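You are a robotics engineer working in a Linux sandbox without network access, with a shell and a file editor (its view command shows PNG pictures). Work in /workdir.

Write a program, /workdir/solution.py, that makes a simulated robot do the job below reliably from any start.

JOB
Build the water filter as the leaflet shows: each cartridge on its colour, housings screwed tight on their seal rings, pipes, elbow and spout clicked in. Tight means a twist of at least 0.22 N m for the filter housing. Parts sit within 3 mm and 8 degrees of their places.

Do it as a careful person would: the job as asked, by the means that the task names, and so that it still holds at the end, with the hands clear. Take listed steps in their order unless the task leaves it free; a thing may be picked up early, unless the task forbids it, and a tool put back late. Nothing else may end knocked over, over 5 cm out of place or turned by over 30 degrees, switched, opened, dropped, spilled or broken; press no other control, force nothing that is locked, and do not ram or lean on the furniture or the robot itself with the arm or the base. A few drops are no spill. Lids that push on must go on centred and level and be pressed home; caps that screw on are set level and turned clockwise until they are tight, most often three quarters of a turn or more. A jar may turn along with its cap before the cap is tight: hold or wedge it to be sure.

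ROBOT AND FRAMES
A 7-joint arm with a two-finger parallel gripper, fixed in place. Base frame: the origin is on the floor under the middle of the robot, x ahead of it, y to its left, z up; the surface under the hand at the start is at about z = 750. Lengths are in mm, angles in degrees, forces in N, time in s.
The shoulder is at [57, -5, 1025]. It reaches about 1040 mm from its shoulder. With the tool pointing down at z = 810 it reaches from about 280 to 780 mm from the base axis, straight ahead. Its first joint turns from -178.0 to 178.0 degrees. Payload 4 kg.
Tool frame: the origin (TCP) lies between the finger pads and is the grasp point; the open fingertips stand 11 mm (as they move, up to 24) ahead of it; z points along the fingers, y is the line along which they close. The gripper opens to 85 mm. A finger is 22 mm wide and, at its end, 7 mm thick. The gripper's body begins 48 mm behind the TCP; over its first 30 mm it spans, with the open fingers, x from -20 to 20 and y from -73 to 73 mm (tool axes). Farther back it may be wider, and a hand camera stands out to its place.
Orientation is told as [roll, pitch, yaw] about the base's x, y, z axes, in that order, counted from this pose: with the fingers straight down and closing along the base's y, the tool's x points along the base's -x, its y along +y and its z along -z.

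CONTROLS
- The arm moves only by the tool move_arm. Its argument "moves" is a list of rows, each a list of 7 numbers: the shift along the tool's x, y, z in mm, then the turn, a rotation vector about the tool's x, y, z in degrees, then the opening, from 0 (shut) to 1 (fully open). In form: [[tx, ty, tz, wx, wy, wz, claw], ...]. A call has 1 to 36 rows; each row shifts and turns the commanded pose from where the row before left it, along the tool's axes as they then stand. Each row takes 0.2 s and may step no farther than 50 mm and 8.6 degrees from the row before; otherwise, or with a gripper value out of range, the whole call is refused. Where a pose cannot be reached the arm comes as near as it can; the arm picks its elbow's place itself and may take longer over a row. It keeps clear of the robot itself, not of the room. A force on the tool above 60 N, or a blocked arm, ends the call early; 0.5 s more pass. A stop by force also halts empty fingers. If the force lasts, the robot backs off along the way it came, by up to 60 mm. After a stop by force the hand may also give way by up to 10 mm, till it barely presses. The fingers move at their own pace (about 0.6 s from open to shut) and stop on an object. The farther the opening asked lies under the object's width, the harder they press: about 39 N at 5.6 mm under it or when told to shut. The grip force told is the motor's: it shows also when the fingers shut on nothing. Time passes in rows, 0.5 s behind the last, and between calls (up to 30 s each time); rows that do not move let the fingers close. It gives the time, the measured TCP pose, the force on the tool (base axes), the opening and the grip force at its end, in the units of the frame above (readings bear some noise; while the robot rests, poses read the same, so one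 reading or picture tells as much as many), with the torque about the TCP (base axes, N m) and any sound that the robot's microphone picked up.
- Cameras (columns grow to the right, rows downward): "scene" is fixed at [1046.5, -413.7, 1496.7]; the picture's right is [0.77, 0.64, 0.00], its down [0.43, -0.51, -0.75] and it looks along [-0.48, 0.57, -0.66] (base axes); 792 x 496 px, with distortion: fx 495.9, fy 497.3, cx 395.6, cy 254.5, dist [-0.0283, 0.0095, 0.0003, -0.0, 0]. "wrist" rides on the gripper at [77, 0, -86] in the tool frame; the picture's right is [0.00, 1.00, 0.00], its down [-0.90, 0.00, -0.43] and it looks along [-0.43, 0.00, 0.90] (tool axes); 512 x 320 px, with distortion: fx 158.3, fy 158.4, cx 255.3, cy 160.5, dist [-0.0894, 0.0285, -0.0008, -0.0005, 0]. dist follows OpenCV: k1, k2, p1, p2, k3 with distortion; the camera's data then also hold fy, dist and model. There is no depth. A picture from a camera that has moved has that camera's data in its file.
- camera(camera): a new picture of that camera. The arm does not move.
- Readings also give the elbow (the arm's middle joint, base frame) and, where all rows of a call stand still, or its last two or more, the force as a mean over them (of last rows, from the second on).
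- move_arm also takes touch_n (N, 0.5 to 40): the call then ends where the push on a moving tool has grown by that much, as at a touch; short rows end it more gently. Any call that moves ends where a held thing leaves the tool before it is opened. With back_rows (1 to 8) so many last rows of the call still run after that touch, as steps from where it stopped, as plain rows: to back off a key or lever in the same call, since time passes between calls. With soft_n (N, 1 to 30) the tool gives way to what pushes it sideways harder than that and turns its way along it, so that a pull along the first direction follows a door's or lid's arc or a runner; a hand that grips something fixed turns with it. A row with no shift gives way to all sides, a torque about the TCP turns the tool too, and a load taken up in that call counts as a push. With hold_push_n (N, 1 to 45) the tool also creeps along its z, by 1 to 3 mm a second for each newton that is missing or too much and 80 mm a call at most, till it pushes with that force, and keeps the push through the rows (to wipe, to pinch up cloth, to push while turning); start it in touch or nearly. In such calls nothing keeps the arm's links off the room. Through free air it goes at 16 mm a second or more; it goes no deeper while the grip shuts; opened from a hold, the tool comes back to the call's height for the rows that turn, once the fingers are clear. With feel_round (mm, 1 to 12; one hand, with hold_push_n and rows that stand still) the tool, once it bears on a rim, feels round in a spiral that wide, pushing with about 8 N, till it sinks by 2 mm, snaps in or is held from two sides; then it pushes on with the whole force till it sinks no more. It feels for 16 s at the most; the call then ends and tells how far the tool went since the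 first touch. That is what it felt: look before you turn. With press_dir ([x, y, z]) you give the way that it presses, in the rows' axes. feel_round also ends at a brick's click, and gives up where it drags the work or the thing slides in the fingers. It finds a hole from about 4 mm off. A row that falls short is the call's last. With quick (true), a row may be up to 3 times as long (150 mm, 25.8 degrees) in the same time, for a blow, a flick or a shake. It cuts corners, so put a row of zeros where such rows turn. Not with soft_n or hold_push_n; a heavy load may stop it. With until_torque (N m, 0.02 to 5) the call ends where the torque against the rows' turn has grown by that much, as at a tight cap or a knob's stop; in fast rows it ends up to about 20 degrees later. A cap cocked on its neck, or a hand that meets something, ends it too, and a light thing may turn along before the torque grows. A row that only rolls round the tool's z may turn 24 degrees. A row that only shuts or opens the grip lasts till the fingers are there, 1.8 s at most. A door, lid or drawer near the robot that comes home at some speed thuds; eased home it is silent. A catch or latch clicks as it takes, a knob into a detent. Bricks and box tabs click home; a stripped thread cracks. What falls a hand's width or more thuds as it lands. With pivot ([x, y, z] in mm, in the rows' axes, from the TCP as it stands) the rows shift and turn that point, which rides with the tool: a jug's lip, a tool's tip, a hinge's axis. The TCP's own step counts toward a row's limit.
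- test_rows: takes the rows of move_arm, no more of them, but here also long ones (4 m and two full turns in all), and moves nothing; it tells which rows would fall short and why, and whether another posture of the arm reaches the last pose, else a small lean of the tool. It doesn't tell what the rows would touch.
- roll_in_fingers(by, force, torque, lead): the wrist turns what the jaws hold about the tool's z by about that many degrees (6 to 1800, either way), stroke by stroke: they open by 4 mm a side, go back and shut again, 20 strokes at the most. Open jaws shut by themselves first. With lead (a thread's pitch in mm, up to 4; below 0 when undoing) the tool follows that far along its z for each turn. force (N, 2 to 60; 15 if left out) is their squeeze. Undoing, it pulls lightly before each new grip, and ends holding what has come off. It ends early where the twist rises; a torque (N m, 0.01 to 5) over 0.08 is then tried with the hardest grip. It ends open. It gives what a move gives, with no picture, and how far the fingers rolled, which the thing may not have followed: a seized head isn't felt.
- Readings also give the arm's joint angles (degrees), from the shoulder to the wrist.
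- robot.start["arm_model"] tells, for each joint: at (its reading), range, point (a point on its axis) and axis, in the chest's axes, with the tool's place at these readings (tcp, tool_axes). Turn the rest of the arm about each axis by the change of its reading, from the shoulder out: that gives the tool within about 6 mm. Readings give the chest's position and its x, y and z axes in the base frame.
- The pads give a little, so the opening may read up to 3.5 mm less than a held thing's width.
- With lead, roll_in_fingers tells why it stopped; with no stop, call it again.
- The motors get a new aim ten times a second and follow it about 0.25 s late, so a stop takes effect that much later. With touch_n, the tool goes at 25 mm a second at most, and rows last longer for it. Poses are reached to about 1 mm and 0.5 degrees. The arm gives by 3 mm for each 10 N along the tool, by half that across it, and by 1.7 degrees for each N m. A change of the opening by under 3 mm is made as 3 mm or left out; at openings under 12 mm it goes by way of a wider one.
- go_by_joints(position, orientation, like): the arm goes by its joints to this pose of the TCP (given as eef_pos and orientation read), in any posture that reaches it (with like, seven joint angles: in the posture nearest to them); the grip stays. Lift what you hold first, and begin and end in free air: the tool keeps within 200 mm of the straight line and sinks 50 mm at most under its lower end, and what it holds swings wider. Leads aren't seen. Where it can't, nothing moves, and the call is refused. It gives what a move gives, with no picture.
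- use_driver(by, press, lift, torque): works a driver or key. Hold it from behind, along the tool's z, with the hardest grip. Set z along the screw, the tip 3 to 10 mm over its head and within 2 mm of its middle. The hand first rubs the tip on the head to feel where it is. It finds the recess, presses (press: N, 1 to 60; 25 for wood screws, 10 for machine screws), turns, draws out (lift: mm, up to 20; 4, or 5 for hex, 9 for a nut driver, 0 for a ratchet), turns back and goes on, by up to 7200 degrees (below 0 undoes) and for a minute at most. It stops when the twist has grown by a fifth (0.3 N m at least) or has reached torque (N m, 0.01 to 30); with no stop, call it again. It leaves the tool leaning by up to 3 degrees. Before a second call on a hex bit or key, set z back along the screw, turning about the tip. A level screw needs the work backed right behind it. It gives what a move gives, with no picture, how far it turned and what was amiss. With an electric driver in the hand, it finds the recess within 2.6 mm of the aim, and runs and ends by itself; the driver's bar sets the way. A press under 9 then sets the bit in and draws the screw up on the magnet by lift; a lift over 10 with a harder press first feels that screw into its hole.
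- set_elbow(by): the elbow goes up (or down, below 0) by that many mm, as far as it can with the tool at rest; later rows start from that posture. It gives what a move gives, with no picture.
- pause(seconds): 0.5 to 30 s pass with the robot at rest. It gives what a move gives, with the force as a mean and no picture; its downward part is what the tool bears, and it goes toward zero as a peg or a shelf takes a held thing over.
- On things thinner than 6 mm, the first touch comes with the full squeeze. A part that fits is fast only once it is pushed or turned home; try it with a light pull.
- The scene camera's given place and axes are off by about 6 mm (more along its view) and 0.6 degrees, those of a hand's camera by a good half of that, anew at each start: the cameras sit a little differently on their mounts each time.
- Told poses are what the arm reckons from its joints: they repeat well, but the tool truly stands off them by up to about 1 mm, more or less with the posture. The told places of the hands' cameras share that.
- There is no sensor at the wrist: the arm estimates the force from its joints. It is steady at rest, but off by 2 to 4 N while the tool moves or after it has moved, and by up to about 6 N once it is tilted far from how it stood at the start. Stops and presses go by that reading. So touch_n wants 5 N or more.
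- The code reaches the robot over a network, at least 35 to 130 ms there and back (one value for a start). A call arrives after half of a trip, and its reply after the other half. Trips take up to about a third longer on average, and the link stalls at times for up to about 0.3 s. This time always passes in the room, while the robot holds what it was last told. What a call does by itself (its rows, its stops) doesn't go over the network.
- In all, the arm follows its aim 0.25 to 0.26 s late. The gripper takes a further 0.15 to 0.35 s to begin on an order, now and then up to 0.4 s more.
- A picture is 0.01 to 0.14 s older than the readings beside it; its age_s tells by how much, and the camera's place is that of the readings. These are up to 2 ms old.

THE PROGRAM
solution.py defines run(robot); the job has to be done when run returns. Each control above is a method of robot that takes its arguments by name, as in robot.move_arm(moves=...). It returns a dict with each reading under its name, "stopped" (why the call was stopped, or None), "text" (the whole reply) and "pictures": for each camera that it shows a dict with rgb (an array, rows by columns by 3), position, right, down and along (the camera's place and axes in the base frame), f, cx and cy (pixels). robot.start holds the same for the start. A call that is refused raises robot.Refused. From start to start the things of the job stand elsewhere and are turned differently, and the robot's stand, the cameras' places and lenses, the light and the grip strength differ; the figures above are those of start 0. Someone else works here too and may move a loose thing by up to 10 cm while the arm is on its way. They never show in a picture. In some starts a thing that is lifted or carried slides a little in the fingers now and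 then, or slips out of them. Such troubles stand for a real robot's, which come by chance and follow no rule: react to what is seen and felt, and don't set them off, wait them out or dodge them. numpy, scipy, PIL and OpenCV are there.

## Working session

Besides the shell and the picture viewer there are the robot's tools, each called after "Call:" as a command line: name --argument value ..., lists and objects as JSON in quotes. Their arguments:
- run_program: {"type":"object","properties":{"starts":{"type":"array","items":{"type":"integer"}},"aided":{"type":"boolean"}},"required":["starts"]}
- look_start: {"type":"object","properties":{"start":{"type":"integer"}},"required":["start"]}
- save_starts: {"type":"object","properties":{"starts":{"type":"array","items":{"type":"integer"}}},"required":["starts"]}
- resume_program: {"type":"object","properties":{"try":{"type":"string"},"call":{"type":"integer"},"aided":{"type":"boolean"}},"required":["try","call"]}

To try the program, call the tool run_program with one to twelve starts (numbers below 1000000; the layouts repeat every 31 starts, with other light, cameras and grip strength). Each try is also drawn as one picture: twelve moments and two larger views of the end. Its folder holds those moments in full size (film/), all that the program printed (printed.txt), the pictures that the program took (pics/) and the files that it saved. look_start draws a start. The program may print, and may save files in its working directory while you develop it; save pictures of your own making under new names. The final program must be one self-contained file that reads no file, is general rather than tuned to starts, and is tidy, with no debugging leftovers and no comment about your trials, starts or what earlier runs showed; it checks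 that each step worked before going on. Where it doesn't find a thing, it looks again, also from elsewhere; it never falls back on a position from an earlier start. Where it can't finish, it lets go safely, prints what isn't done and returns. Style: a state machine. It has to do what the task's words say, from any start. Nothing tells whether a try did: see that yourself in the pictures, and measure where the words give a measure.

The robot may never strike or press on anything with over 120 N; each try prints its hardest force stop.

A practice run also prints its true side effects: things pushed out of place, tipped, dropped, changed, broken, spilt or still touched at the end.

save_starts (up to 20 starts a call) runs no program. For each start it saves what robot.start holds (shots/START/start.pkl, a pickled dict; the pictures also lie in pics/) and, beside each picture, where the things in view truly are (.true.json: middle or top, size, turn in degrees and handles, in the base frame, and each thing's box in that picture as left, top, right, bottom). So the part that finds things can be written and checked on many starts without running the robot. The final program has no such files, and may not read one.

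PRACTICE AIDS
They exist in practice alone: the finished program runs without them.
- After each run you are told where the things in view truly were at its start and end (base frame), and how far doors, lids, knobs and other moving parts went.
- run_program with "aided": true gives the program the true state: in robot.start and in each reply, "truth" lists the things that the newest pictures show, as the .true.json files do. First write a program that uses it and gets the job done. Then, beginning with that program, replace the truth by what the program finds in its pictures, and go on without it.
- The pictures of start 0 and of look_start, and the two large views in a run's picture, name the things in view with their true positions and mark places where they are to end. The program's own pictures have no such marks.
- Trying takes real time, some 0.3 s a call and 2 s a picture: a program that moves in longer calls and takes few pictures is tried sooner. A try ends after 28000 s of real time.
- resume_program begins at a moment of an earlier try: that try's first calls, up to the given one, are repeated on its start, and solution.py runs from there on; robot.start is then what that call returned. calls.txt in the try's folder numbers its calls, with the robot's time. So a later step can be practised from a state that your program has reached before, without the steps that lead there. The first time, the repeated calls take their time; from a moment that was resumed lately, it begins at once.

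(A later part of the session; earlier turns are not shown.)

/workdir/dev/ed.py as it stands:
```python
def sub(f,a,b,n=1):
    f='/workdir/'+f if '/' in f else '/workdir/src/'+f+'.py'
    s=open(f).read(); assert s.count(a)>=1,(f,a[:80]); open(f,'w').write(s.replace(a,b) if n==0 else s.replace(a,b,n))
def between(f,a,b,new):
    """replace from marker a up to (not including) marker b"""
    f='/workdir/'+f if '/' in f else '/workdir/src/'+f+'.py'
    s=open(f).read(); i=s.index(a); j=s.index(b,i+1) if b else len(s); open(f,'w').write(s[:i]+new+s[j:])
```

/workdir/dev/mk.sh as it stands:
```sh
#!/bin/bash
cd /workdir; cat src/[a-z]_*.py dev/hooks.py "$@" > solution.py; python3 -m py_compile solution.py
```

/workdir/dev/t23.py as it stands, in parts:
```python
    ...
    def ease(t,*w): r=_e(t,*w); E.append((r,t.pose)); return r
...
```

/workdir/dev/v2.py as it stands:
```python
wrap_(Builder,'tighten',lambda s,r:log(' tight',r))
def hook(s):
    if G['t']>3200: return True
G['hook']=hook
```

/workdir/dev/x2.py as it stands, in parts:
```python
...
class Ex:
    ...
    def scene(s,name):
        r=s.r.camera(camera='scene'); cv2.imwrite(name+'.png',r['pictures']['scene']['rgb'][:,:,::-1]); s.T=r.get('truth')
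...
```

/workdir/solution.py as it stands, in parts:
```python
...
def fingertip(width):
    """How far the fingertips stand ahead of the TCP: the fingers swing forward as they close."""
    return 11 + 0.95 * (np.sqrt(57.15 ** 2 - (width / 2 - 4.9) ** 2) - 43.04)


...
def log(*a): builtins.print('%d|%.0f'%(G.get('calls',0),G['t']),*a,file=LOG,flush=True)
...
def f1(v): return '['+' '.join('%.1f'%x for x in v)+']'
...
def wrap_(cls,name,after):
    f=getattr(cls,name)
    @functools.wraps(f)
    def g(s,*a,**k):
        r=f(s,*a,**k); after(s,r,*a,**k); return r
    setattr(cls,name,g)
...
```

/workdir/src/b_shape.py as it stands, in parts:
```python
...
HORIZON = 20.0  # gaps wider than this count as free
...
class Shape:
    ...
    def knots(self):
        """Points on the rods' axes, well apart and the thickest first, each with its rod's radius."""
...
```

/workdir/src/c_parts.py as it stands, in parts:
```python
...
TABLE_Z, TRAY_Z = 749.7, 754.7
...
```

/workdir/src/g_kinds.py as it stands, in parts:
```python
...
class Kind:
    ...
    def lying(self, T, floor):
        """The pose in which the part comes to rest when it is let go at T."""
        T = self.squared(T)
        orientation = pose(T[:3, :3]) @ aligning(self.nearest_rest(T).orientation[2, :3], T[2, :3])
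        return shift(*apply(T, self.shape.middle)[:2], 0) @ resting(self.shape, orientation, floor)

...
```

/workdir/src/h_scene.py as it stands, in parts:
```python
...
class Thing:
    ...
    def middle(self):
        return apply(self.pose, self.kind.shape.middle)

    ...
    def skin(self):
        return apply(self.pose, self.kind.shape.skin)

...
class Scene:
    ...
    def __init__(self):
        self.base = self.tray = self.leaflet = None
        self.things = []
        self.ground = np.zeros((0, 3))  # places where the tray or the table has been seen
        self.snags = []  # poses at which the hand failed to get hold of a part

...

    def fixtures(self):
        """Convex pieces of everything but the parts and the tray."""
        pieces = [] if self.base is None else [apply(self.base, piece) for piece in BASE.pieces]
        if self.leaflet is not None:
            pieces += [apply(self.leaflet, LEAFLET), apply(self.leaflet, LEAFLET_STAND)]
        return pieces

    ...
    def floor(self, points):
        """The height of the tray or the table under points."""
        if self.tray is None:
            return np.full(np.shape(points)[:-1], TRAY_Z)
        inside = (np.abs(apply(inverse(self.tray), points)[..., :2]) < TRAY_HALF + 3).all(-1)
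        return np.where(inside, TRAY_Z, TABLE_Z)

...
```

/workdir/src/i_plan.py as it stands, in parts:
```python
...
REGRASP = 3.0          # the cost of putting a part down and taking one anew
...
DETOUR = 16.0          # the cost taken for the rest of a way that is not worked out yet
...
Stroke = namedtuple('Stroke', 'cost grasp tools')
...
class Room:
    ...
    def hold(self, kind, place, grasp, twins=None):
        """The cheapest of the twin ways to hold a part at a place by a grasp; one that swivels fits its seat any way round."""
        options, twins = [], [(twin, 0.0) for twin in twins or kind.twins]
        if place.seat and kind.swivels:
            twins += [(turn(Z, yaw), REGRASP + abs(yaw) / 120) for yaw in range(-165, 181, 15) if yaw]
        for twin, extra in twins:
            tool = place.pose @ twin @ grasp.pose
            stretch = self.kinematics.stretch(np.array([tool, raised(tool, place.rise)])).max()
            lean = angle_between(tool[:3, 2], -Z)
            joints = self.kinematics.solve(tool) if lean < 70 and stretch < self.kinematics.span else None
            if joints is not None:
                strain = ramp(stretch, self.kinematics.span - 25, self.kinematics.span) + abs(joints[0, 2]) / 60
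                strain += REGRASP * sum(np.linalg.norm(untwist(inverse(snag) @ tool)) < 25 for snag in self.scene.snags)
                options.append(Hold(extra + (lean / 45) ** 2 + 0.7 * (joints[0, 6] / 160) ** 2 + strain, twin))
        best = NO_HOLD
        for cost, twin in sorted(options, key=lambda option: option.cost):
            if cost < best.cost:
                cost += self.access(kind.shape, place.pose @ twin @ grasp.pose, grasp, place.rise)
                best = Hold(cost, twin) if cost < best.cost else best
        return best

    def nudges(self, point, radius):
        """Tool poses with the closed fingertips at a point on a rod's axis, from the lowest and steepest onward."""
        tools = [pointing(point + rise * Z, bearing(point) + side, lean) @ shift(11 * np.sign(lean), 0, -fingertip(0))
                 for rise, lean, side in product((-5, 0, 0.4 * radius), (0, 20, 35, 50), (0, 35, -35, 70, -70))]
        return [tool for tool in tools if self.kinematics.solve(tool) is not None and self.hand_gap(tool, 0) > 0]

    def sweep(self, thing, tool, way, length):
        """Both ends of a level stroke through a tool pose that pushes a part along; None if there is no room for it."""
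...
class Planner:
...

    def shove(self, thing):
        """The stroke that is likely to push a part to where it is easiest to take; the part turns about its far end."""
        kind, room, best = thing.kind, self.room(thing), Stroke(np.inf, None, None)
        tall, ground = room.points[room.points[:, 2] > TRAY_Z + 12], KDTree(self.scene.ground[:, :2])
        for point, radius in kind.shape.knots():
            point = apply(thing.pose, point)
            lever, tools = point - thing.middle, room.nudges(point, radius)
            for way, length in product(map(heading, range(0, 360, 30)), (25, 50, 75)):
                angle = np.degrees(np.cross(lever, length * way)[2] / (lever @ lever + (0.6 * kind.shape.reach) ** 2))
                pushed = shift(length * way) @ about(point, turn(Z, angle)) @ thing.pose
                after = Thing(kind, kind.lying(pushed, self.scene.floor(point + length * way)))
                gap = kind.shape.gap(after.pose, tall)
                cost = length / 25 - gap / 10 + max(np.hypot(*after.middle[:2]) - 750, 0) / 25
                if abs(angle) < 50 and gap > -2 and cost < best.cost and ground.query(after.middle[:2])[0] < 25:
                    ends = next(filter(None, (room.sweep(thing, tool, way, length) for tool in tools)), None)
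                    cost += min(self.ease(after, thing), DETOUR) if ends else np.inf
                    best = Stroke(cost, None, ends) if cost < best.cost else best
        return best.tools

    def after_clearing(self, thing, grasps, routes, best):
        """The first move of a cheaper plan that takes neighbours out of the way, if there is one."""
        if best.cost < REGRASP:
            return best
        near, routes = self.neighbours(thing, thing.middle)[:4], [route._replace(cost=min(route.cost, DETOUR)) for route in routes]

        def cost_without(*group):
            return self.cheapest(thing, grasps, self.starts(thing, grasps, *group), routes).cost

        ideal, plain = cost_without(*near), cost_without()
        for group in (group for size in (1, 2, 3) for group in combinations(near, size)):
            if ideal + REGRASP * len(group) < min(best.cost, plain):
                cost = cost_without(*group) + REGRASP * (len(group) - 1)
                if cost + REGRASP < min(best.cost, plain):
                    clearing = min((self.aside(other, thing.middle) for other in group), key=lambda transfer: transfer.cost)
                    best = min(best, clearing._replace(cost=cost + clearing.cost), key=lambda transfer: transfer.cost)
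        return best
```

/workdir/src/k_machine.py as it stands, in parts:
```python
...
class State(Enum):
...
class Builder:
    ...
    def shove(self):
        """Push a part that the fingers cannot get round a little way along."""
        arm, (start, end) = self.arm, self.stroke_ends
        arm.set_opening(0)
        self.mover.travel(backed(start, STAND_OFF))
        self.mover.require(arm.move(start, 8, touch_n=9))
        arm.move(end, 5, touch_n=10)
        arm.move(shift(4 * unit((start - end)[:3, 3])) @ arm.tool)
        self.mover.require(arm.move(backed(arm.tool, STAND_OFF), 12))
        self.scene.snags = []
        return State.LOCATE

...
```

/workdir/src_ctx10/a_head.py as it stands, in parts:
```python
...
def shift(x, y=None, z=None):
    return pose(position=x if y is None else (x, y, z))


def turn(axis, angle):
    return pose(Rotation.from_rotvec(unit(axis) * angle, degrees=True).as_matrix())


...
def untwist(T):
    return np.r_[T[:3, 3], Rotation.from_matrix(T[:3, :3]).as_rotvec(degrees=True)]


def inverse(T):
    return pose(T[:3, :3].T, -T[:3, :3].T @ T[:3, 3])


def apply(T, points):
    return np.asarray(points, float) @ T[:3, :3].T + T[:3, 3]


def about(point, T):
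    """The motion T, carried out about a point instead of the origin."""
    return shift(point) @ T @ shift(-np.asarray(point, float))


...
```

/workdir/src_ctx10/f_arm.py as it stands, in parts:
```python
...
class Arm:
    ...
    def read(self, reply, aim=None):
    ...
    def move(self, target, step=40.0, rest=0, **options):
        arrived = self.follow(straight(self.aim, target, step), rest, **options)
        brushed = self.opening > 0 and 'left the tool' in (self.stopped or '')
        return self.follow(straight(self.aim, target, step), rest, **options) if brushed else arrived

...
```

View /workdir/dev/z.png

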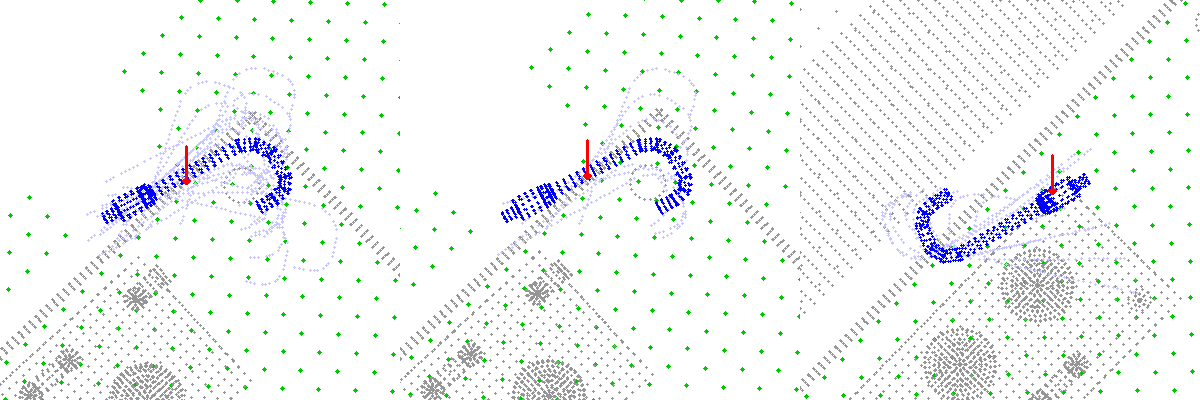

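```bash
cd /workdir; cat > /tmp/e.py <<'E'
exec(open('/workdir/dev/ed.py').read())
between('i_plan',"    def shove(self","    def after_clearing(self",'''    def shove(self, thing):
        """The ends of the stroke that is likely to push a part to where it is easiest to take; None if there is none."""
        kind, room, best = thing.kind, self.room(thing), Stroke(np.inf, None, None)
        tall, ground = KDTree(room.points[room.points[:, 2] > TRAY_Z + 12, :2]), KDTree(self.scene.ground[:, :2])
        for point, radius in kind.shape.knots():
            point = apply(thing.pose, point)
            lever, tools = point - thing.middle, room.nudges(point, radius)
            for way, length in product(map(heading, range(0, 360, 30)), (25, 50, 75)):
                angle = np.degrees(np.cross(lever, length * way)[2] / (lever @ lever + (0.6 * kind.shape.reach) ** 2))
                pushed = shift(length * way) @ about(point, turn(Z, angle)) @ thing.pose
                after = Thing(kind, kind.lying(pushed, self.scene.floor(point + length * way)))
                gaps = np.minimum(tall.query(after.skin[:, :2])[0], HORIZON)
                cost = length / 40 + 12 * (gaps < 4).mean() - gaps.min() / 10 + max(np.hypot(*after.middle[:2]) - 750, 0) / 25
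                if abs(angle) < 50 and cost < best.cost and ground.query(after.middle[:2])[0] < 25:
                    ends = next(filter(None, (room.sweep(thing, tool, way, length) for tool in tools)), None)
                    cost += min(self.ease(after, thing), DETOUR) + self.scene.mistrust(ends[0]) if ends else np.inf
                    best = Stroke(cost, None, ends) if cost < best.cost else best
        return best.tools

''')
sub('i_plan',"strain += REGRASP * sum(np.linalg.norm(untwist(inverse(snag) @ tool)) < 25 for snag in self.scene.snags)","strain += self.scene.mistrust(tool)")
sub('h_scene',"    def fixtures(self):",'''    def mistrust(self, tool):
        """The cost of going to a pose like one at which the hand has failed."""
        return 3.0 * sum(np.linalg.norm(untwist(inverse(snag) @ tool)) < 25 for snag in self.snags)

    def fixtures(self):''')
sub('h_scene',"# poses at which the hand failed to get hold of a part","# poses at which the hand failed to get hold of a part, or to move it")
sub('k_machine',"        arm.move(end, 5, touch_n=10)\n","        arm.move(end, 5, touch_n=10)\n        blocked = np.linalg.norm((arm.tool - start)[:3, 3]) < 15\n")
sub('k_machine',"        self.scene.snags = []\n        return State.LOCATE","        self.scene.snags = self.scene.snags + [start] if blocked else []\n        return State.LOCATE")
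E
python3 /tmp/e.py; python3 dev/t23.py 023_start125:plan138 025_start3101:plan55 025_start3103:plan61; cat dev/vr.py; grep -n "NEXT_STEP 12\|LOCATE 12" runs/023_start125/log.txt | head -3
```

```text
023_start125:plan138 clear 751 swept 18 finite 0 t8 lean 50
025_start3101:plan55 clear 304 swept 6 finite 0 t3 lean 50
025_start3103:plan61 clear 72 swept 9 finite 0 t5 lean 50
# resume variant: needs FROM=(run, pickle name), optional FIRST (state name), UNTIL (number of done steps)
def run(robot):
    d=pickle.load(open('/workdir/runs/%s/v/%s.pkl'%FROM,'rb')); s0=pickle.load(open('/workdir/shots/%d/start.pkl'%(START%31),'rb'))
    sp=Spy(robot); sp.start={**s0,**robot.pause(seconds=0.5),'pictures':s0['pictures']}
    b=G['B']=Builder(sp); b.arm.kinematics.__dict__=d['kin']; b.eye.told_mount,b.eye.correction=d['told_mount'],d['correction']; b.eye.whites[:]=[d['white']]*9
    b.arm.opening=b.arm.width
    sc=b.scene; sc.base,sc.tray,sc.leaflet,sc.ground=d['base'],d['tray'],d['leaflet'],d['ground']; sc.things=[Thing(KINDS[k],T,m) for k,T,m in d['things']]
    order=[KINDS[k] for k in pickle.load(open('/workdir/runs/%s/v/step0.pkl'%FROM[0],'rb'))['order']][6:9] or CARTRIDGES
    st=([Step(PIPES,at,PLUGGED) for at in PIPE_SEATS]+[Step(ELBOWS,INLET,PLUGGED)]+[Step(RINGS,at,SLIPPED_ON) for at in NECKS]+[Step(k,at,LOWERED_IN) for k,at in zip(order,NECKS)]+[Step(HOUSINGS,at,SCREWED_ON) for at in NECKS]+[Step(SPOUTS,OUTLET,PLUGGED)])
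    b.done=[(s,sc.things[i]) for s,i in zip(st,d['done'])]; b.steps=st[len(b.done):]
    def first():
        if 'prep' in globals(): return prep(b)
        return State.NEXT_STEP
    b.find_kit=first
    G['hook']=lambda s:len(s.done)>=UNTIL or G['t']>TMAX
    try: b.run()
    except Exception: log(traceback.format_exc()); builtins.print(traceback.format_exc()[-600:])
    builtins.print('done %d t=%d real=%d'%(len(b.done),G['t'],time.time()-G['t0']),' | '.join(G['tr']))
UNTIL,TMAX=14,9999
def in_seat(b):
    b.part=b.scene.loose(b.step.kind)[0]; b.part.pose=b.seat_pose(b.step,b.step.seating.home); return State.CHECK
def holding(n,state='SEAT',only=None):
    """prep: the step's part is in the hand as at saved view n"""
    def prep(b):
        d=pickle.load(open('/workdir/runs/%s/v/%d.pkl'%(FROM[0],n),'rb')); sc=b.scene
        if only is not None: b.steps=[(b.done+[(s,0) for s in b.steps])[k][0] for k in only]; b.done=[]
        sc.base=d['base']; b.part=sc.things[d['part']]; b.grip=d['load'][1]; b.arm.opening=0.0; b.origin=None
        b.mover.carried,b.mover.load=b.part,Load(b.part.kind.shape,b.grip,b.arm.width); S=b.step.seating
        yaw=untwist(inverse(sc.base)@b.arm.tool@b.grip)[5]
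        b.transfer=Transfer(0,b.part,Grasp(inverse(b.grip),b.arm.width,b.arm.width+14,0),UPRIGHT,Place(b.seat_pose(b.step,S.release)@turn(Z,yaw),S.rise,True))
        return State[state]
    return prep
1144:866|1227 NEXT_STEP 12 spout real 1908
1145:866|1227 LOCATE 12 spout real 1908
1203:913|1292 NEXT_STEP 12 spout real 1979
```

View /workdir/dev/z.png

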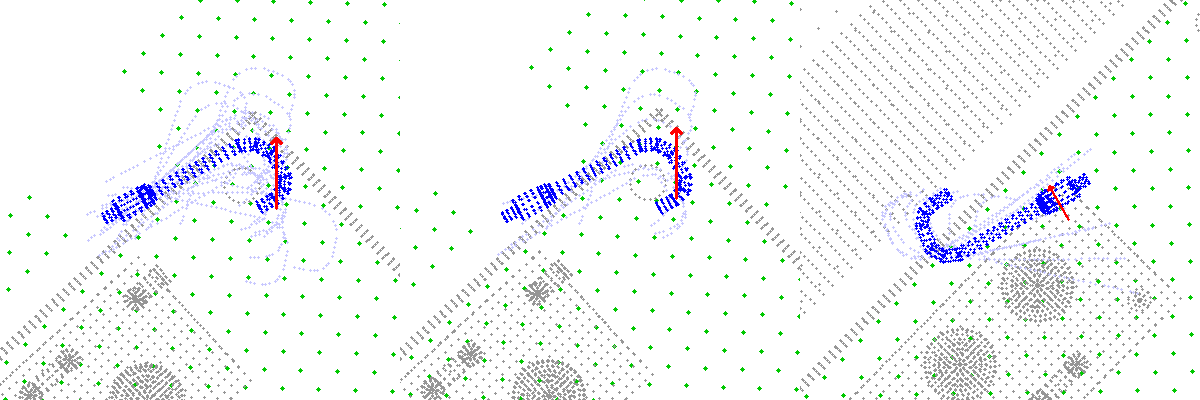

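```bash
cd /workdir; (python3 dev/t2.py 1 5 16 22 > /tmp/a.txt 2>&1 &) ; timeout 560 python3 dev/t2.py 3 6 20 24 26 > /tmp/b.txt 2>&1; sleep 20; cat /tmp/a.txt /tmp/b.txt | cut -c1-420
```

```text
L1 elb-park(10.8 w15 9>9) elb(5.0 w36 59>30) spo-park(24.9 w10 40>40 t31) spo(8.5 w18 47>45 t10) t14:sw-149(w10 l30) t3:sw-108(w10 l20)  t93
L5 pip-park(9.0 w56 0>0) pip(4.0 w56 59>30) elb-park(9.6 w37 15>10) elb(4.4 w36 59>30) spo(10.4 w10 18>14 t12)  t65
L16 pip(6.0 w15 15>15) elb-park(13.4 w15 6>6) elb(7.9 w36 44>44) t0:sw-89(w15 l0) spo-park(16.3 w18 18>18 t17) spo(7.7 w18 47>44 t8) t6:sw75(w10 l0)  t70
L22 elb-park(13.2 w36 7>0) elb(7.8 w36 45>44) t0:sw-89(w15 l0) sea(2.8 w6 0>0) spo-park(19.2 w10 38>38) spo(7.7 w18 32>59 t8) t5:sw89(w10 l0)  t56
L3 pip-park(8.3 w37 15>3 t10) pip(3.6 w56 45>44) elb(10.4 w36 36>59 t9) t13:sw-165(w15 l16) spo(6.5 w18 33>59 t9) t6:sw75(w10 l0)  t83
L6 elb(9.9 w36 53>44) t16:sw-165(w15 l25) spo-park(9.9 w18 16>12 t12) spo(4.5 w18 62>30 t10)  t76
L20 elb-park(14.6 w36 15>15) elb(7.7 w36 59>30) t0:sw-29(w15 l0) spo(6.7 w18 33>59 t11) t6:sw89(w10 l0)  t60
L24 elb-park(13.8 w15 19>19) elb(7.9 w36 44>44) t0:sw-89(w15 l0) spo-park(20.4 w11 48>48) spo(7.7 w18 47>44 t8) t6:sw75(w10 l0)  t61
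L26 min-park(4.4 w38 0>0 t10) pip(1.4 w56 30>30) elb-park(10.5 w37 15>12) elb(4.6 w36 59>30) spo-park(14.1 w18 16>16 t17) spo(7.8 w18 47>44 t10) t5:sw89(w10 l0)  t86
```

```bash
cd /workdir; cat >> dev/v2.py <<'E'
wrap_(Planner,'shove',lambda s,r,*a:log(' shove',r and [f1(apply(T,(0,0,fingertip(0)))) for T in r]))
E
dev/mk.sh dev/v2.py; python3 -c "import ast;ast.parse(open('solution.py').read())"
```

```text
(no output)
```

Call:
run_program --starts '[187,196,201,204,205,206,209,211,213,214,215,216]'

```text
start 187: the program ran to its end; ended at 563 s after 389 calls; force stops 0; side effects: none; picture: runs/026_start187/film.png
truly, at the start (base frame, mm): filter base middle [658.0, 359.0, 781.0], turned 133.0 degrees; seal ring middle [423.0, 366.0, 766.0], turned -47.0 degrees; sediment cartridge middle [443.0, 665.0, 805.0], turned 174.0 degrees; seal ring middle [488.0, 297.0, 766.0], turned -47.0 degrees; carbon cartridge middle [360.0, 470.0, 805.0], turned 25.0 degrees; seal ring middle [553.0, 228.0, 766.0], turned -47.0 degrees; mineral cartridge middle [239.0, 522.0, 805.0], turned 74.0 degrees; filter housing middle [902.0, 332.0, 813.0], turned -168.0 degrees; filter housing middle [781.0, 154.0, 818.0], turned -27.0 degrees; filter housing middle [667.0, 122.0, 818.0], turned 179.0 degrees; link pipe middle [502.0, 521.0, 773.0], turned -40.0 degrees; link pipe middle [330.0, 663.0, 771.0], turned 3.0 degrees; inlet elbow middle [350.0, 400.0, 763.0], turned 125.0 degrees; filter spout middle [855.0, 238.0, 763.0], turned 5.0 degrees; filter kit tray middle [552.0, 357.0, 770.0], turned -47.0 degrees
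truly, at the end (base frame, mm): filter base middle [658.0, 359.0, 781.0], turned 133.0 degrees; seal ring middle [423.0, 366.0, 766.0], turned -47.0 degrees; sediment cartridge middle [443.0, 665.0, 805.0], turned 174.0 degrees; seal ring middle [488.0, 297.0, 766.0], turned -47.0 degrees; carbon cartridge middle [360.0, 470.0, 805.0], turned 25.0 degrees; seal ring middle [699.0, 281.0, 802.0], turned -107.0 degrees; mineral cartridge middle [239.0, 522.0, 805.0], turned 74.0 degrees; filter housing middle [902.0, 332.0, 813.0], turned -168.0 degrees; filter housing middle [781.0, 154.0, 818.0], turned -27.0 degrees; filter housing middle [667.0, 122.0, 818.0], turned 179.0 degrees; link pipe middle [718.0, 356.0, 812.0], turned -47.0 degrees; link pipe middle [660.0, 418.0, 812.0], turned -47.0 degrees; inlet elbow middle [785.0, 282.0, 812.0], turned 128.0 degrees; filter spout middle [855.0, 238.0, 763.0], turned 9.0 degrees; filter kit tray middle [552.0, 357.0, 770.0], turned -47.0 degrees; filter leaflet middle [772.0, 608.0, 883.0], turned -38.0 degrees
done 3 t=562 real=668 3:WIPE: the seal ring has been tried too often | 3:Not done: seal ring, seal ring, seal ring, sediment cartridge, carbon cartridge, mineral c

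start 196: the program ran to its end; ended at 1450 s after 933 calls; force stops 0; side effects: none; picture: runs/026_start196/film.png
truly, at the start (base frame, mm): filter base middle [568.0, 228.0, 781.0], turned -45.0 degrees; seal ring middle [396.0, 191.0, 766.0], turned -45.0 degrees; sediment cartridge middle [346.0, 286.0, 805.0], turned 59.0 degrees; seal ring middle [463.0, 124.0, 766.0], turned -45.0 degrees; carbon cartridge middle [251.0, 390.0, 805.0], turned -156.0 degrees; seal ring middle [530.0, 57.0, 766.0], turned -45.0 degrees; mineral cartridge middle [187.0, 334.0, 805.0], turned -92.0 degrees; filter housing middle [742.0, 117.0, 818.0], turned -143.0 degrees; filter housing middle [732.0, -18.0, 818.0], turned 57.0 degrees; filter housing middle [576.0, -16.0, 818.0], turned 62.0 degrees; link pipe middle [399.0, 433.0, 773.0], turned -82.0 degrees; link pipe middle [385.0, 525.0, 773.0], turned -51.0 degrees; inlet elbow middle [303.0, 238.0, 763.0], turned 74.0 degrees; filter spout middle [849.0, 104.0, 765.0], turned -152.0 degrees; filter kit tray middle [525.0, 186.0, 770.0], turned -45.0 degrees
truly, at the end (base frame, mm): filter base middle [568.0, 227.0, 781.0], turned -45.0 degrees; seal ring middle [643.0, 183.0, 793.0], turned -86.0 degrees; sediment cartridge middle [523.0, 302.0, 841.0], turned 39.0 degrees; seal ring middle [583.0, 243.0, 793.0], turned -91.0 degrees; carbon cartridge middle [583.0, 242.0, 841.0], turned 177.0 degrees; seal ring middle [523.0, 303.0, 793.0], turned -52.0 degrees; mineral cartridge middle [644.0, 182.0, 841.0], turned -129.0 degrees; filter housing middle [643.0, 183.0, 859.0], turned -144.0 degrees; filter housing middle [523.0, 303.0, 859.0], turned 89.0 degrees; filter housing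 middle [583.0, 243.0, 859.0], turned 92.0 degrees; link pipe middle [568.0, 168.0, 812.0], turned -45.0 degrees; link pipe middle [508.0, 227.0, 811.0], turned -45.0 degrees; inlet elbow middle [438.0, 299.0, 811.0], turned -47.0 degrees; filter spout middle [615.0, 88.0, 865.0], turned -45.0 degrees; filter kit tray middle [525.0, 186.0, 770.0], turned -45.0 degrees; filter leaflet middle [701.0, 426.0, 883.0], turned -47.0 degrees
done 13 t=1450 real=1610 13:The water filter is built.

start 201: the program ran to its end; ended at 1180 s after 810 calls; force stops 0; side effects: none; picture: runs/026_start201/film.png
truly, at the start (base frame, mm): filter base middle [532.0, 334.0, 781.0], turned -45.0 degrees; seal ring middle [361.0, 297.0, 766.0], turned -45.0 degrees; sediment cartridge middle [248.0, 346.0, 805.0], turned -69.0 degrees; seal ring middle [428.0, 230.0, 766.0], turned -45.0 degrees; carbon cartridge middle [330.0, 355.0, 805.0], turned 133.0 degrees; seal ring middle [495.0, 163.0, 766.0], turned -45.0 degrees; mineral cartridge middle [176.0, 469.0, 805.0], turned 124.0 degrees; filter housing middle [850.0, 307.0, 813.0], turned -44.0 degrees; filter housing middle [667.0, 1.0, 818.0], turned 78.0 degrees; filter housing middle [680.0, 138.0, 818.0], turned 43.0 degrees; link pipe middle [389.0, 544.0, 775.0], turned -126.0 degrees; link pipe middle [330.0, 438.0, 773.0], turned 1.0 degrees; inlet elbow middle [85.0, 422.0, 757.0], turned 101.0 degrees; filter spout middle [527.0, 90.0, 767.0], turned -135.0 degrees; filter kit tray middle [490.0, 292.0, 770.0], turned -45.0 degrees
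truly, at the end (base frame, mm): filter base middle [533.0, 335.0, 781.0], turned -45.0 degrees; seal ring middle [608.0, 290.0, 793.0], turned -64.0 degrees; sediment cartridge middle [488.0, 410.0, 841.0], turned -86.0 degrees; seal ring middle [548.0, 349.0, 793.0], turned -60.0 degrees; carbon cartridge middle [548.0, 350.0, 841.0], turned 109.0 degrees; seal ring middle [488.0, 410.0, 793.0], turned -64.0 degrees; mineral cartridge middle [609.0, 290.0, 841.0], turned 79.0 degrees; filter housing middle [608.0, 290.0, 859.0], turned -49.0 degrees; filter housing middle [548.0, 350.0, 859.0], turned 100.0 degrees; filter housing middle [488.0, 410.0, 859.0], turned 75.0 degrees; link pipe middle [533.0, 275.0, 812.0], turned 135.0 degrees; link pipe middle [473.0, 335.0, 811.0], turned -45.0 degrees; inlet elbow middle [403.0, 406.0, 812.0], turned -45.0 degrees; filter spout middle [580.0, 195.0, 865.0], turned -42.0 degrees; filter kit tray middle [490.0, 292.0, 770.0], turned -45.0 degrees; filter leaflet middle [652.0, 523.0, 883.0], turned -46.0 degrees
done 13 t=1180 real=1348 13:The water filter is built.

start 204: the program ran to its end; ended at 1440 s after 958 calls; force stops 0; side effects: none; picture: runs/026_start204/film.png
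truly, at the start (base frame, mm): filter base middle [472.0, 311.0, 781.0], turned -46.0 degrees; seal ring middle [299.0, 277.0, 766.0], turned -46.0 degrees; sediment cartridge middle [196.0, 383.0, 805.0], turned -92.0 degrees; seal ring middle [365.0, 209.0, 766.0], turned -46.0 degrees; carbon cartridge middle [218.0, 461.0, 805.0], turned -20.0 degrees; seal ring middle [431.0, 140.0, 766.0], turned -46.0 degrees; mineral cartridge middle [105.0, 438.0, 805.0], turned 0.0 degrees; filter housing middle [671.0, 188.0, 818.0], turned 44.0 degrees; filter housing middle [605.0, 25.0, 818.0], turned 43.0 degrees; filter housing middle [498.0, 29.0, 818.0], turned 27.0 degrees; link pipe middle [385.0, 504.0, 773.0], turned 81.0 degrees; link pipe middle [298.0, 449.0, 775.0], turned -141.0 degrees; inlet elbow middle [278.0, 572.0, 763.0], turned 138.0 degrees; filter spout middle [744.0, 100.0, 766.0], turned -44.0 degrees; filter kit tray middle [428.0, 270.0, 770.0], turned -46.0 degrees; filter leaflet middle [660.0, 503.0, 883.0], turned -57.0 degrees
truly, at the end (base frame, mm): filter base middle [472.0, 312.0, 781.0], turned -46.0 degrees; seal ring middle [546.0, 265.0, 793.0], turned -50.0 degrees; sediment cartridge middle [429.0, 388.0, 841.0], turned -113.0 degrees; seal ring middle [488.0, 327.0, 793.0], turned -64.0 degrees; carbon cartridge middle [488.0, 326.0, 841.0], turned -44.0 degrees; seal ring middle [428.0, 388.0, 793.0], turned -23.0 degrees; mineral cartridge middle [547.0, 265.0, 841.0], turned -64.0 degrees; filter housing middle [429.0, 388.0, 859.0], turned 56.0 degrees; filter housing middle [547.0, 266.0, 859.0], turned 64.0 degrees; filter housing middle [488.0, 327.0, 859.0], turned 62.0 degrees; link pipe middle [471.0, 252.0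, 812.0], turned 134.0 degrees; link pipe middle [412.0, 313.0, 811.0], turned 134.0 degrees; inlet elbow middle [342.0, 385.0, 812.0], turned -44.0 degrees; filter spout middle [518.0, 172.0, 865.0], turned -42.0 degrees; filter kit tray middle [428.0, 270.0, 770.0], turned -46.0 degrees; filter leaflet middle [660.0, 503.0, 883.0], turned -57.0 degrees
done 13 t=1439 real=1551 2:CARRY: the elbow slipped out of the fingers | 13:The water filter is built.

start 205: the program ran to its end; ended at 1264 s after 851 calls; force stops 0; side effects: none; picture: runs/026_start205/film.png
truly, at the start (base frame, mm): filter base middle [532.0, 264.0, 781.0], turned -45.0 degrees; seal ring middle [361.0, 226.0, 766.0], turned -45.0 degrees; sediment cartridge middle [269.0, 257.0, 805.0], turned -6.0 degrees; seal ring middle [428.0, 159.0, 766.0], turned -45.0 degrees; carbon cartridge middle [302.0, 395.0, 805.0], turned 44.0 degrees; seal ring middle [495.0, 92.0, 766.0], turned -45.0 degrees; mineral cartridge middle [296.0, 482.0, 805.0], turned 48.0 degrees; filter housing middle [680.0, 126.0, 818.0], turned 123.0 degrees; filter housing middle [568.0, -29.0, 818.0], turned 116.0 degrees; filter housing middle [655.0, -64.0, 818.0], turned -113.0 degrees; link pipe middle [449.0, 462.0, 773.0], turned -27.0 degrees; link pipe middle [163.0, 426.0, 771.0], turned 7.0 degrees; inlet elbow middle [200.0, 522.0, 758.0], turned 10.0 degrees; filter spout middle [853.0, 111.0, 763.0], turned -155.0 degrees; filter kit tray middle [490.0, 221.0, 770.0], turned -45.0 degrees
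truly, at the end (base frame, mm): filter base middle [532.0, 264.0, 781.0], turned -45.0 degrees; seal ring middle [607.0, 220.0, 793.0], turned -79.0 degrees; sediment cartridge middle [488.0, 341.0, 841.0], turned -19.0 degrees; seal ring middle [547.0, 280.0, 793.0], turned -56.0 degrees; carbon cartridge middle [547.0, 280.0, 841.0], turned 11.0 degrees; seal ring middle [487.0, 340.0, 793.0], turned -57.0 degrees; mineral cartridge middle [608.0, 221.0, 841.0], turned -3.0 degrees; filter housing middle [608.0, 220.0, 859.0], turned 122.0 degrees; filter housing middle [488.0, 340.0, 859.0], turned 152.0 degrees; filter housing middle [548.0, 280.0, 859.0], turned -89.0 degrees; link pipe middle [472.0, 265.0, 812.0], turned -45.0 degrees; link pipe middle [532.0, 205.0, 812.0], turned -45.0 degrees; inlet elbow middle [402.0, 336.0, 811.0], turned -46.0 degrees; filter spout middle [579.0, 126.0, 865.0], turned -46.0 degrees; filter kit tray middle [490.0, 221.0, 770.0], turned -45.0 degrees; filter leaflet middle [660.0, 499.0, 883.0], turned -45.0 degrees
done 13 t=1264 real=1390 13:The water filter is built.

start 206: the program ran to its end; ended at 1378 s after 949 calls; force stops 0; side effects: none; picture: runs/026_start206/film.png
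truly, at the start (base frame, mm): filter base middle [518.0, 343.0, 781.0], turned -45.0 degrees; seal ring middle [346.0, 306.0, 766.0], turned -45.0 degrees; sediment cartridge middle [214.0, 463.0, 805.0], turned 138.0 degrees; seal ring middle [413.0, 239.0, 766.0], turned -45.0 degrees; carbon cartridge middle [281.0, 394.0, 805.0], turned -56.0 degrees; seal ring middle [480.0, 172.0, 766.0], turned -45.0 degrees; mineral cartridge middle [320.0, 456.0, 805.0], turned 17.0 degrees; filter housing middle [862.0, 305.0, 813.0], turned 136.0 degrees; filter housing middle [567.0, 124.0, 818.0], turned 126.0 degrees; filter housing middle [619.0, 43.0, 818.0], turned 114.0 degrees; link pipe middle [398.0, 542.0, 775.0], turned -45.0 degrees; link pipe middle [203.0, 550.0, 771.0], turned -100.0 degrees; inlet elbow middle [300.0, 659.0, 763.0], turned -145.0 degrees; filter spout middle [702.0, 68.0, 763.0], turned -110.0 degrees; filter kit tray middle [476.0, 301.0, 770.0], turned -45.0 degrees
truly, at the end (base frame, mm): filter base middle [519.0, 343.0, 781.0], turned -45.0 degrees; seal ring middle [533.0, 359.0, 793.0], turned -69.0 degrees; sediment cartridge middle [475.0, 419.0, 841.0], turned 104.0 degrees; seal ring middle [473.0, 419.0, 793.0], turned -27.0 degrees; carbon cartridge middle [535.0, 359.0, 841.0], turned -92.0 degrees; seal ring middle [594.0, 299.0, 793.0], turned -57.0 degrees; mineral cartridge middle [595.0, 299.0, 841.0], turned -25.0 degrees; filter housing middle [594.0, 299.0, 859.0], turned 131.0 degrees; filter housing middle [534.0, 359.0, 859.0], turned 131.0 degrees; filter housing middle [474.0, 419.0, 859.0], turned 152.0 degrees; link pipe middle [459.0, 343.0, 811.0], turned -45.0 degrees; link pipe middle [519.0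, 283.0, 812.0], turned 135.0 degrees; inlet elbow middle [388.0, 415.0, 812.0], turned -46.0 degrees; filter spout middle [567.0, 204.0, 865.0], turned -44.0 degrees; filter kit tray middle [476.0, 301.0, 770.0], turned -45.0 degrees; filter leaflet middle [657.0, 547.0, 883.0], turned -52.0 degrees
done 13 t=1378 real=1458 2:PICK: the fingers closed to 0 mm, not on the elbow | 13:The water filter is built.

start 209: the program ran to its end; ended at 1283 s after 850 calls; force stops 0; side effects: none; picture: runs/026_start209/film.png
truly, at the start (base frame, mm): filter base middle [532.0, 334.0, 781.0], turned -45.0 degrees; seal ring middle [361.0, 297.0, 766.0], turned -45.0 degrees; sediment cartridge middle [266.0, 365.0, 805.0], turned 140.0 degrees; seal ring middle [428.0, 230.0, 766.0], turned -45.0 degrees; carbon cartridge middle [214.0, 401.0, 805.0], turned 154.0 degrees; seal ring middle [495.0, 163.0, 766.0], turned -45.0 degrees; mineral cartridge middle [161.0, 452.0, 805.0], turned -119.0 degrees; filter housing middle [716.0, 200.0, 818.0], turned -45.0 degrees; filter housing middle [581.0, 123.0, 818.0], turned -117.0 degrees; filter housing middle [588.0, 16.0, 818.0], turned -128.0 degrees; link pipe middle [424.0, 500.0, 773.0], turned 171.0 degrees; link pipe middle [270.0, 454.0, 773.0], turned -151.0 degrees; inlet elbow middle [175.0, 530.0, 758.0], turned 148.0 degrees; filter spout middle [743.0, 119.0, 763.0], turned 18.0 degrees; filter kit tray middle [490.0, 292.0, 770.0], turned -45.0 degrees
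truly, at the end (base frame, mm): filter base middle [532.0, 335.0, 781.0], turned -45.0 degrees; seal ring middle [607.0, 290.0, 793.0], turned -68.0 degrees; sediment cartridge middle [488.0, 410.0, 841.0], turned 98.0 degrees; seal ring middle [548.0, 351.0, 793.0], turned -68.0 degrees; carbon cartridge middle [547.0, 350.0, 841.0], turned 112.0 degrees; seal ring middle [487.0, 411.0, 793.0], turned -24.0 degrees; mineral cartridge middle [608.0, 291.0, 841.0], turned -152.0 degrees; filter housing middle [608.0, 290.0, 859.0], turned -32.0 degrees; filter housing middle [488.0, 411.0, 859.0], turned -95.0 degrees; filter housing middle [548.0, 351.0, 859.0], turned -101.0 degrees; link pipe middle [532.0, 275.0, 811.0], turned 135.0 degrees; link pipe middle [473.0, 335.0, 812.0], turned -45.0 degrees; inlet elbow middle [402.0, 406.0, 812.0], turned -46.0 degrees; filter spout middle [579.0, 196.0, 865.0], turned -44.0 degrees; filter kit tray middle [490.0, 292.0, 770.0], turned -45.0 degrees; filter leaflet middle [659.0, 539.0, 883.0], turned -48.0 degrees
done 13 t=1283 real=1413 13:The water filter is built.

start 211: the program ran to its end; ended at 1299 s after 880 calls; force stops 0; side effects: none; picture: runs/026_start211/film.png
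truly, at the start (base frame, mm): filter base middle [532.0, 264.0, 781.0], turned -45.0 degrees; seal ring middle [361.0, 226.0, 766.0], turned -45.0 degrees; sediment cartridge middle [261.0, 286.0, 805.0], turned 178.0 degrees; seal ring middle [428.0, 159.0, 766.0], turned -45.0 degrees; carbon cartridge middle [212.0, 383.0, 805.0], turned -148.0 degrees; seal ring middle [495.0, 92.0, 766.0], turned -45.0 degrees; mineral cartridge middle [325.0, 365.0, 805.0], turned -95.0 degrees; filter housing middle [699.0, 130.0, 818.0], turned -22.0 degrees; filter housing middle [698.0, 2.0, 818.0], turned 99.0 degrees; filter housing middle [598.0, -66.0, 818.0], turned -155.0 degrees; link pipe middle [454.0, 573.0, 768.0], turned 134.0 degrees; link pipe middle [363.0, 412.0, 775.0], turned -45.0 degrees; inlet elbow middle [404.0, 264.0, 763.0], turned -51.0 degrees; filter spout middle [762.0, 52.0, 764.0], turned -65.0 degrees
truly, at the end (base frame, mm): filter base middle [533.0, 263.0, 781.0], turned -45.0 degrees; seal ring middle [609.0, 218.0, 793.0], turned -56.0 degrees; sediment cartridge middle [488.0, 338.0, 841.0], turned 166.0 degrees; seal ring middle [488.0, 338.0, 793.0], turned -73.0 degrees; carbon cartridge middle [548.0, 278.0, 841.0], turned 170.0 degrees; seal ring middle [548.0, 278.0, 793.0], turned -57.0 degrees; mineral cartridge middle [608.0, 218.0, 841.0], turned -129.0 degrees; filter housing middle [548.0, 278.0, 859.0], turned -10.0 degrees; filter housing middle [608.0, 218.0, 859.0], turned 101.0 degrees; filter housing middle [488.0, 338.0, 859.0], turned -114.0 degrees; link pipe middle [533.0, 203.0, 811.0], turned 135.0 degrees; link pipe middle [473.0, 263.0, 811.0], turned -45.0 degrees; inlet elbow middle [402.0, 334.0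, 811.0], turned -44.0 degrees; filter spout middle [579.0, 123.0, 865.0], turned -45.0 degrees; filter kit tray middle [490.0, 221.0, 770.0], turned -45.0 degrees; filter leaflet middle [782.0, 351.0, 883.0], turned -48.0 degrees
done 13 t=1299 real=1483 13:The water filter is built.

start 213: the program ran to its end; ended at 1535 s after 1011 calls; force stops 0; side effects: none; picture: runs/026_start213/film.png
truly, at the start (base frame, mm): filter base middle [493.0, 362.0, 781.0], turned -45.0 degrees; seal ring middle [321.0, 325.0, 766.0], turned -45.0 degrees; sediment cartridge middle [285.0, 558.0, 805.0], turned 143.0 degrees; seal ring middle [388.0, 258.0, 766.0], turned -45.0 degrees; carbon cartridge middle [329.0, 469.0, 805.0], turned -127.0 degrees; seal ring middle [456.0, 191.0, 766.0], turned -45.0 degrees; mineral cartridge middle [249.0, 479.0, 805.0], turned 91.0 degrees; filter housing middle [644.0, 220.0, 818.0], turned 17.0 degrees; filter housing middle [582.0, 68.0, 818.0], turned 115.0 degrees; filter housing middle [526.0, 140.0, 818.0], turned -128.0 degrees; link pipe middle [401.0, 534.0, 773.0], turned 59.0 degrees; link pipe middle [252.0, 614.0, 773.0], turned -120.0 degrees; inlet elbow middle [169.0, 406.0, 763.0], turned 123.0 degrees; filter spout middle [711.0, 183.0, 763.0], turned -89.0 degrees; filter kit tray middle [451.0, 320.0, 770.0], turned -45.0 degrees
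truly, at the end (base frame, mm): filter base middle [493.0, 363.0, 781.0], turned -45.0 degrees; seal ring middle [569.0, 318.0, 793.0], turned -65.0 degrees; sediment cartridge middle [449.0, 440.0, 841.0], turned 112.0 degrees; seal ring middle [449.0, 439.0, 793.0], turned -43.0 degrees; carbon cartridge middle [508.0, 378.0, 841.0], turned -169.0 degrees; seal ring middle [509.0, 378.0, 793.0], turned -69.0 degrees; mineral cartridge middle [569.0, 318.0, 841.0], turned 60.0 degrees; filter housing middle [568.0, 318.0, 859.0], turned 10.0 degrees; filter housing middle [509.0, 379.0, 859.0], turned 138.0 degrees; filter housing middle [449.0, 439.0, 859.0], turned -107.0 degrees; link pipe middle [493.0, 303.0, 811.0], turned 135.0 degrees; link pipe middle [433.0, 364.0, 811.0], turned 135.0 degrees; inlet elbow middle [363.0, 435.0, 811.0], turned -46.0 degrees; filter spout middle [539.0, 224.0, 865.0], turned -44.0 degrees; filter kit tray middle [451.0, 320.0, 770.0], turned -45.0 degrees; filter leaflet middle [708.0, 488.0, 883.0], turned -38.0 degrees
done 13 t=1534 real=1643 4:CHECK: the seal ring is not in its seat | 13:The water filter is built.

start 214: the program ran to its end; ended at 1601 s after 1080 calls; force stops 0; side effects: none; picture: runs/026_start214/film.png
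truly, at the start (base frame, mm): filter base middle [568.0, 370.0, 781.0], turned -45.0 degrees; seal ring middle [396.0, 332.0, 766.0], turned -45.0 degrees; sediment cartridge middle [334.0, 380.0, 805.0], turned 146.0 degrees; seal ring middle [463.0, 265.0, 766.0], turned -45.0 degrees; carbon cartridge middle [342.0, 548.0, 805.0], turned 104.0 degrees; seal ring middle [530.0, 198.0, 766.0], turned -45.0 degrees; mineral cartridge middle [206.0, 486.0, 805.0], turned 124.0 degrees; filter housing middle [731.0, 204.0, 818.0], turned -48.0 degrees; filter housing middle [745.0, 76.0, 818.0], turned 163.0 degrees; filter housing middle [586.0, 97.0, 818.0], turned 98.0 degrees; link pipe middle [473.0, 618.0, 771.0], turned -128.0 degrees; link pipe middle [381.0, 696.0, 771.0], turned -118.0 degrees; inlet elbow middle [303.0, 615.0, 768.0], turned 138.0 degrees; filter spout middle [890.0, 209.0, 758.0], turned 125.0 degrees; filter kit tray middle [525.0, 327.0, 770.0], turned -45.0 degrees
truly, at the end (base frame, mm): filter base middle [567.0, 370.0, 781.0], turned -45.0 degrees; seal ring middle [642.0, 326.0, 793.0], turned -78.0 degrees; sediment cartridge middle [523.0, 445.0, 841.0], turned 133.0 degrees; seal ring middle [582.0, 385.0, 793.0], turned -69.0 degrees; carbon cartridge middle [582.0, 387.0, 841.0], turned 68.0 degrees; seal ring middle [522.0, 446.0, 793.0], turned -30.0 degrees; mineral cartridge middle [643.0, 326.0, 841.0], turned 79.0 degrees; filter housing middle [583.0, 386.0, 859.0], turned -47.0 degrees; filter housing middle [643.0, 326.0, 859.0], turned -175.0 degrees; filter housing middle [523.0, 446.0, 859.0], turned 134.0 degrees; link pipe middle [507.0, 371.0, 812.0], turned 135.0 degrees; link pipe middle [567.0,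 311.0, 812.0], turned 135.0 degrees; inlet elbow middle [437.0, 442.0, 812.0], turned -46.0 degrees; filter spout middle [614.0, 231.0, 865.0], turned -45.0 degrees; filter kit tray middle [525.0, 328.0, 770.0], turned -45.0 degrees; filter leaflet middle [743.0, 566.0, 883.0], turned -42.0 degrees
done 13 t=1600 real=1662 12:PICK: the fingers closed to 10 mm, not on the spout | 12:PICK: the fingers closed to 10 mm, not on the spout | 13:The water filter is built.

start 215: the program ran to its end; ended at 1379 s after 961 calls; force stops 0; side effects: none; picture: runs/026_start215/film.png
truly, at the start (base frame, mm): filter base middle [532.0, 264.0, 781.0], turned -45.0 degrees; seal ring middle [361.0, 226.0, 766.0], turned -45.0 degrees; sediment cartridge middle [327.0, 308.0, 805.0], turned 125.0 degrees; seal ring middle [428.0, 159.0, 766.0], turned -45.0 degrees; carbon cartridge middle [320.0, 397.0, 805.0], turned 132.0 degrees; seal ring middle [495.0, 92.0, 766.0], turned -45.0 degrees; mineral cartridge middle [208.0, 406.0, 805.0], turned 61.0 degrees; filter housing middle [687.0, 126.0, 818.0], turned -139.0 degrees; filter housing middle [584.0, 38.0, 818.0], turned 34.0 degrees; filter housing middle [675.0, -67.0, 818.0], turned 81.0 degrees; link pipe middle [407.0, 412.0, 773.0], turned 81.0 degrees; link pipe middle [392.0, 279.0, 773.0], turned 130.0 degrees; inlet elbow middle [120.0, 340.0, 758.0], turned -109.0 degrees; filter spout middle [600.0, -96.0, 766.0], turned -53.0 degrees
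truly, at the end (base frame, mm): filter base middle [534.0, 263.0, 781.0], turned -45.0 degrees; seal ring middle [549.0, 278.0, 793.0], turned -70.0 degrees; sediment cartridge middle [490.0, 339.0, 841.0], turned 128.0 degrees; seal ring middle [609.0, 219.0, 793.0], turned -53.0 degrees; carbon cartridge middle [549.0, 278.0, 841.0], turned 101.0 degrees; seal ring middle [490.0, 340.0, 793.0], turned -68.0 degrees; mineral cartridge middle [610.0, 218.0, 841.0], turned 26.0 degrees; filter housing middle [549.0, 279.0, 859.0], turned -130.0 degrees; filter housing middle [489.0, 339.0, 859.0], turned 69.0 degrees; filter housing middle [609.0, 219.0, 859.0], turned 98.0 degrees; link pipe middle [474.0, 264.0, 812.0], turned 135.0 degrees; link pipe middle [534.0, 204.0, 812.0], turned 135.0 degrees; inlet elbow middle [404.0, 335.0, 811.0], turned -47.0 degrees; filter spout middle [582.0, 124.0, 865.0], turned -45.0 degrees; filter kit tray middle [490.0, 221.0, 770.0], turned -45.0 degrees; filter leaflet middle [733.0, 426.0, 883.0], turned -46.0 degrees
done 13 t=1379 real=1545 13:The water filter is built.

start 216: the program ran to its end; ended at 1237 s after 811 calls; force stops 0; side effects: none; picture: runs/026_start216/film.png
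truly, at the start (base frame, mm): filter base middle [561.0, 225.0, 781.0], turned -46.0 degrees; seal ring middle [388.0, 191.0, 766.0], turned -46.0 degrees; sediment cartridge middle [307.0, 279.0, 805.0], turned -46.0 degrees; seal ring middle [454.0, 123.0, 766.0], turned -46.0 degrees; carbon cartridge middle [277.0, 422.0, 805.0], turned -145.0 degrees; seal ring middle [520.0, 54.0, 766.0], turned -46.0 degrees; mineral cartridge middle [237.0, 337.0, 805.0], turned -46.0 degrees; filter housing middle [792.0, 74.0, 818.0], turned -36.0 degrees; filter housing middle [675.0, -102.0, 818.0], turned 175.0 degrees; filter housing middle [605.0, 5.0, 818.0], turned -23.0 degrees; link pipe middle [459.0, 417.0, 775.0], turned -83.0 degrees; link pipe middle [247.0, 217.0, 771.0], turned 66.0 degrees; inlet elbow middle [336.0, 346.0, 763.0], turned -159.0 degrees; filter spout middle [558.0, -51.0, 766.0], turned -150.0 degrees; filter kit tray middle [517.0, 184.0, 770.0], turned -46.0 degrees
truly, at the end (base frame, mm): filter base middle [558.0, 226.0, 781.0], turned -46.0 degrees; seal ring middle [515.0, 303.0, 793.0], turned -60.0 degrees; sediment cartridge middle [515.0, 302.0, 841.0], turned -66.0 degrees; seal ring middle [574.0, 240.0, 793.0], turned -66.0 degrees; carbon cartridge middle [573.0, 241.0, 841.0], turned -173.0 degrees; seal ring middle [633.0, 180.0, 793.0], turned -69.0 degrees; mineral cartridge middle [632.0, 179.0, 841.0], turned -104.0 degrees; filter housing middle [633.0, 179.0, 859.0], turned -28.0 degrees; filter housing middle [515.0, 302.0, 859.0], turned -157.0 degrees; filter housing middle [574.0, 241.0, 859.0], turned -1.0 degrees; link pipe middle [499.0, 227.0, 812.0], turned -46.0 degrees; link pipe middle [557.0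, 166.0, 811.0], turned 134.0 degrees; inlet elbow middle [429.0, 300.0, 811.0], turned -46.0 degrees; filter spout middle [601.0, 85.0, 865.0], turned -47.0 degrees; filter kit tray middle [517.0, 184.0, 770.0], turned -46.0 degrees; filter leaflet middle [754.0, 412.0, 883.0], turned -38.0 degrees
done 13 t=1237 real=1416 13:The water filter is built.
```

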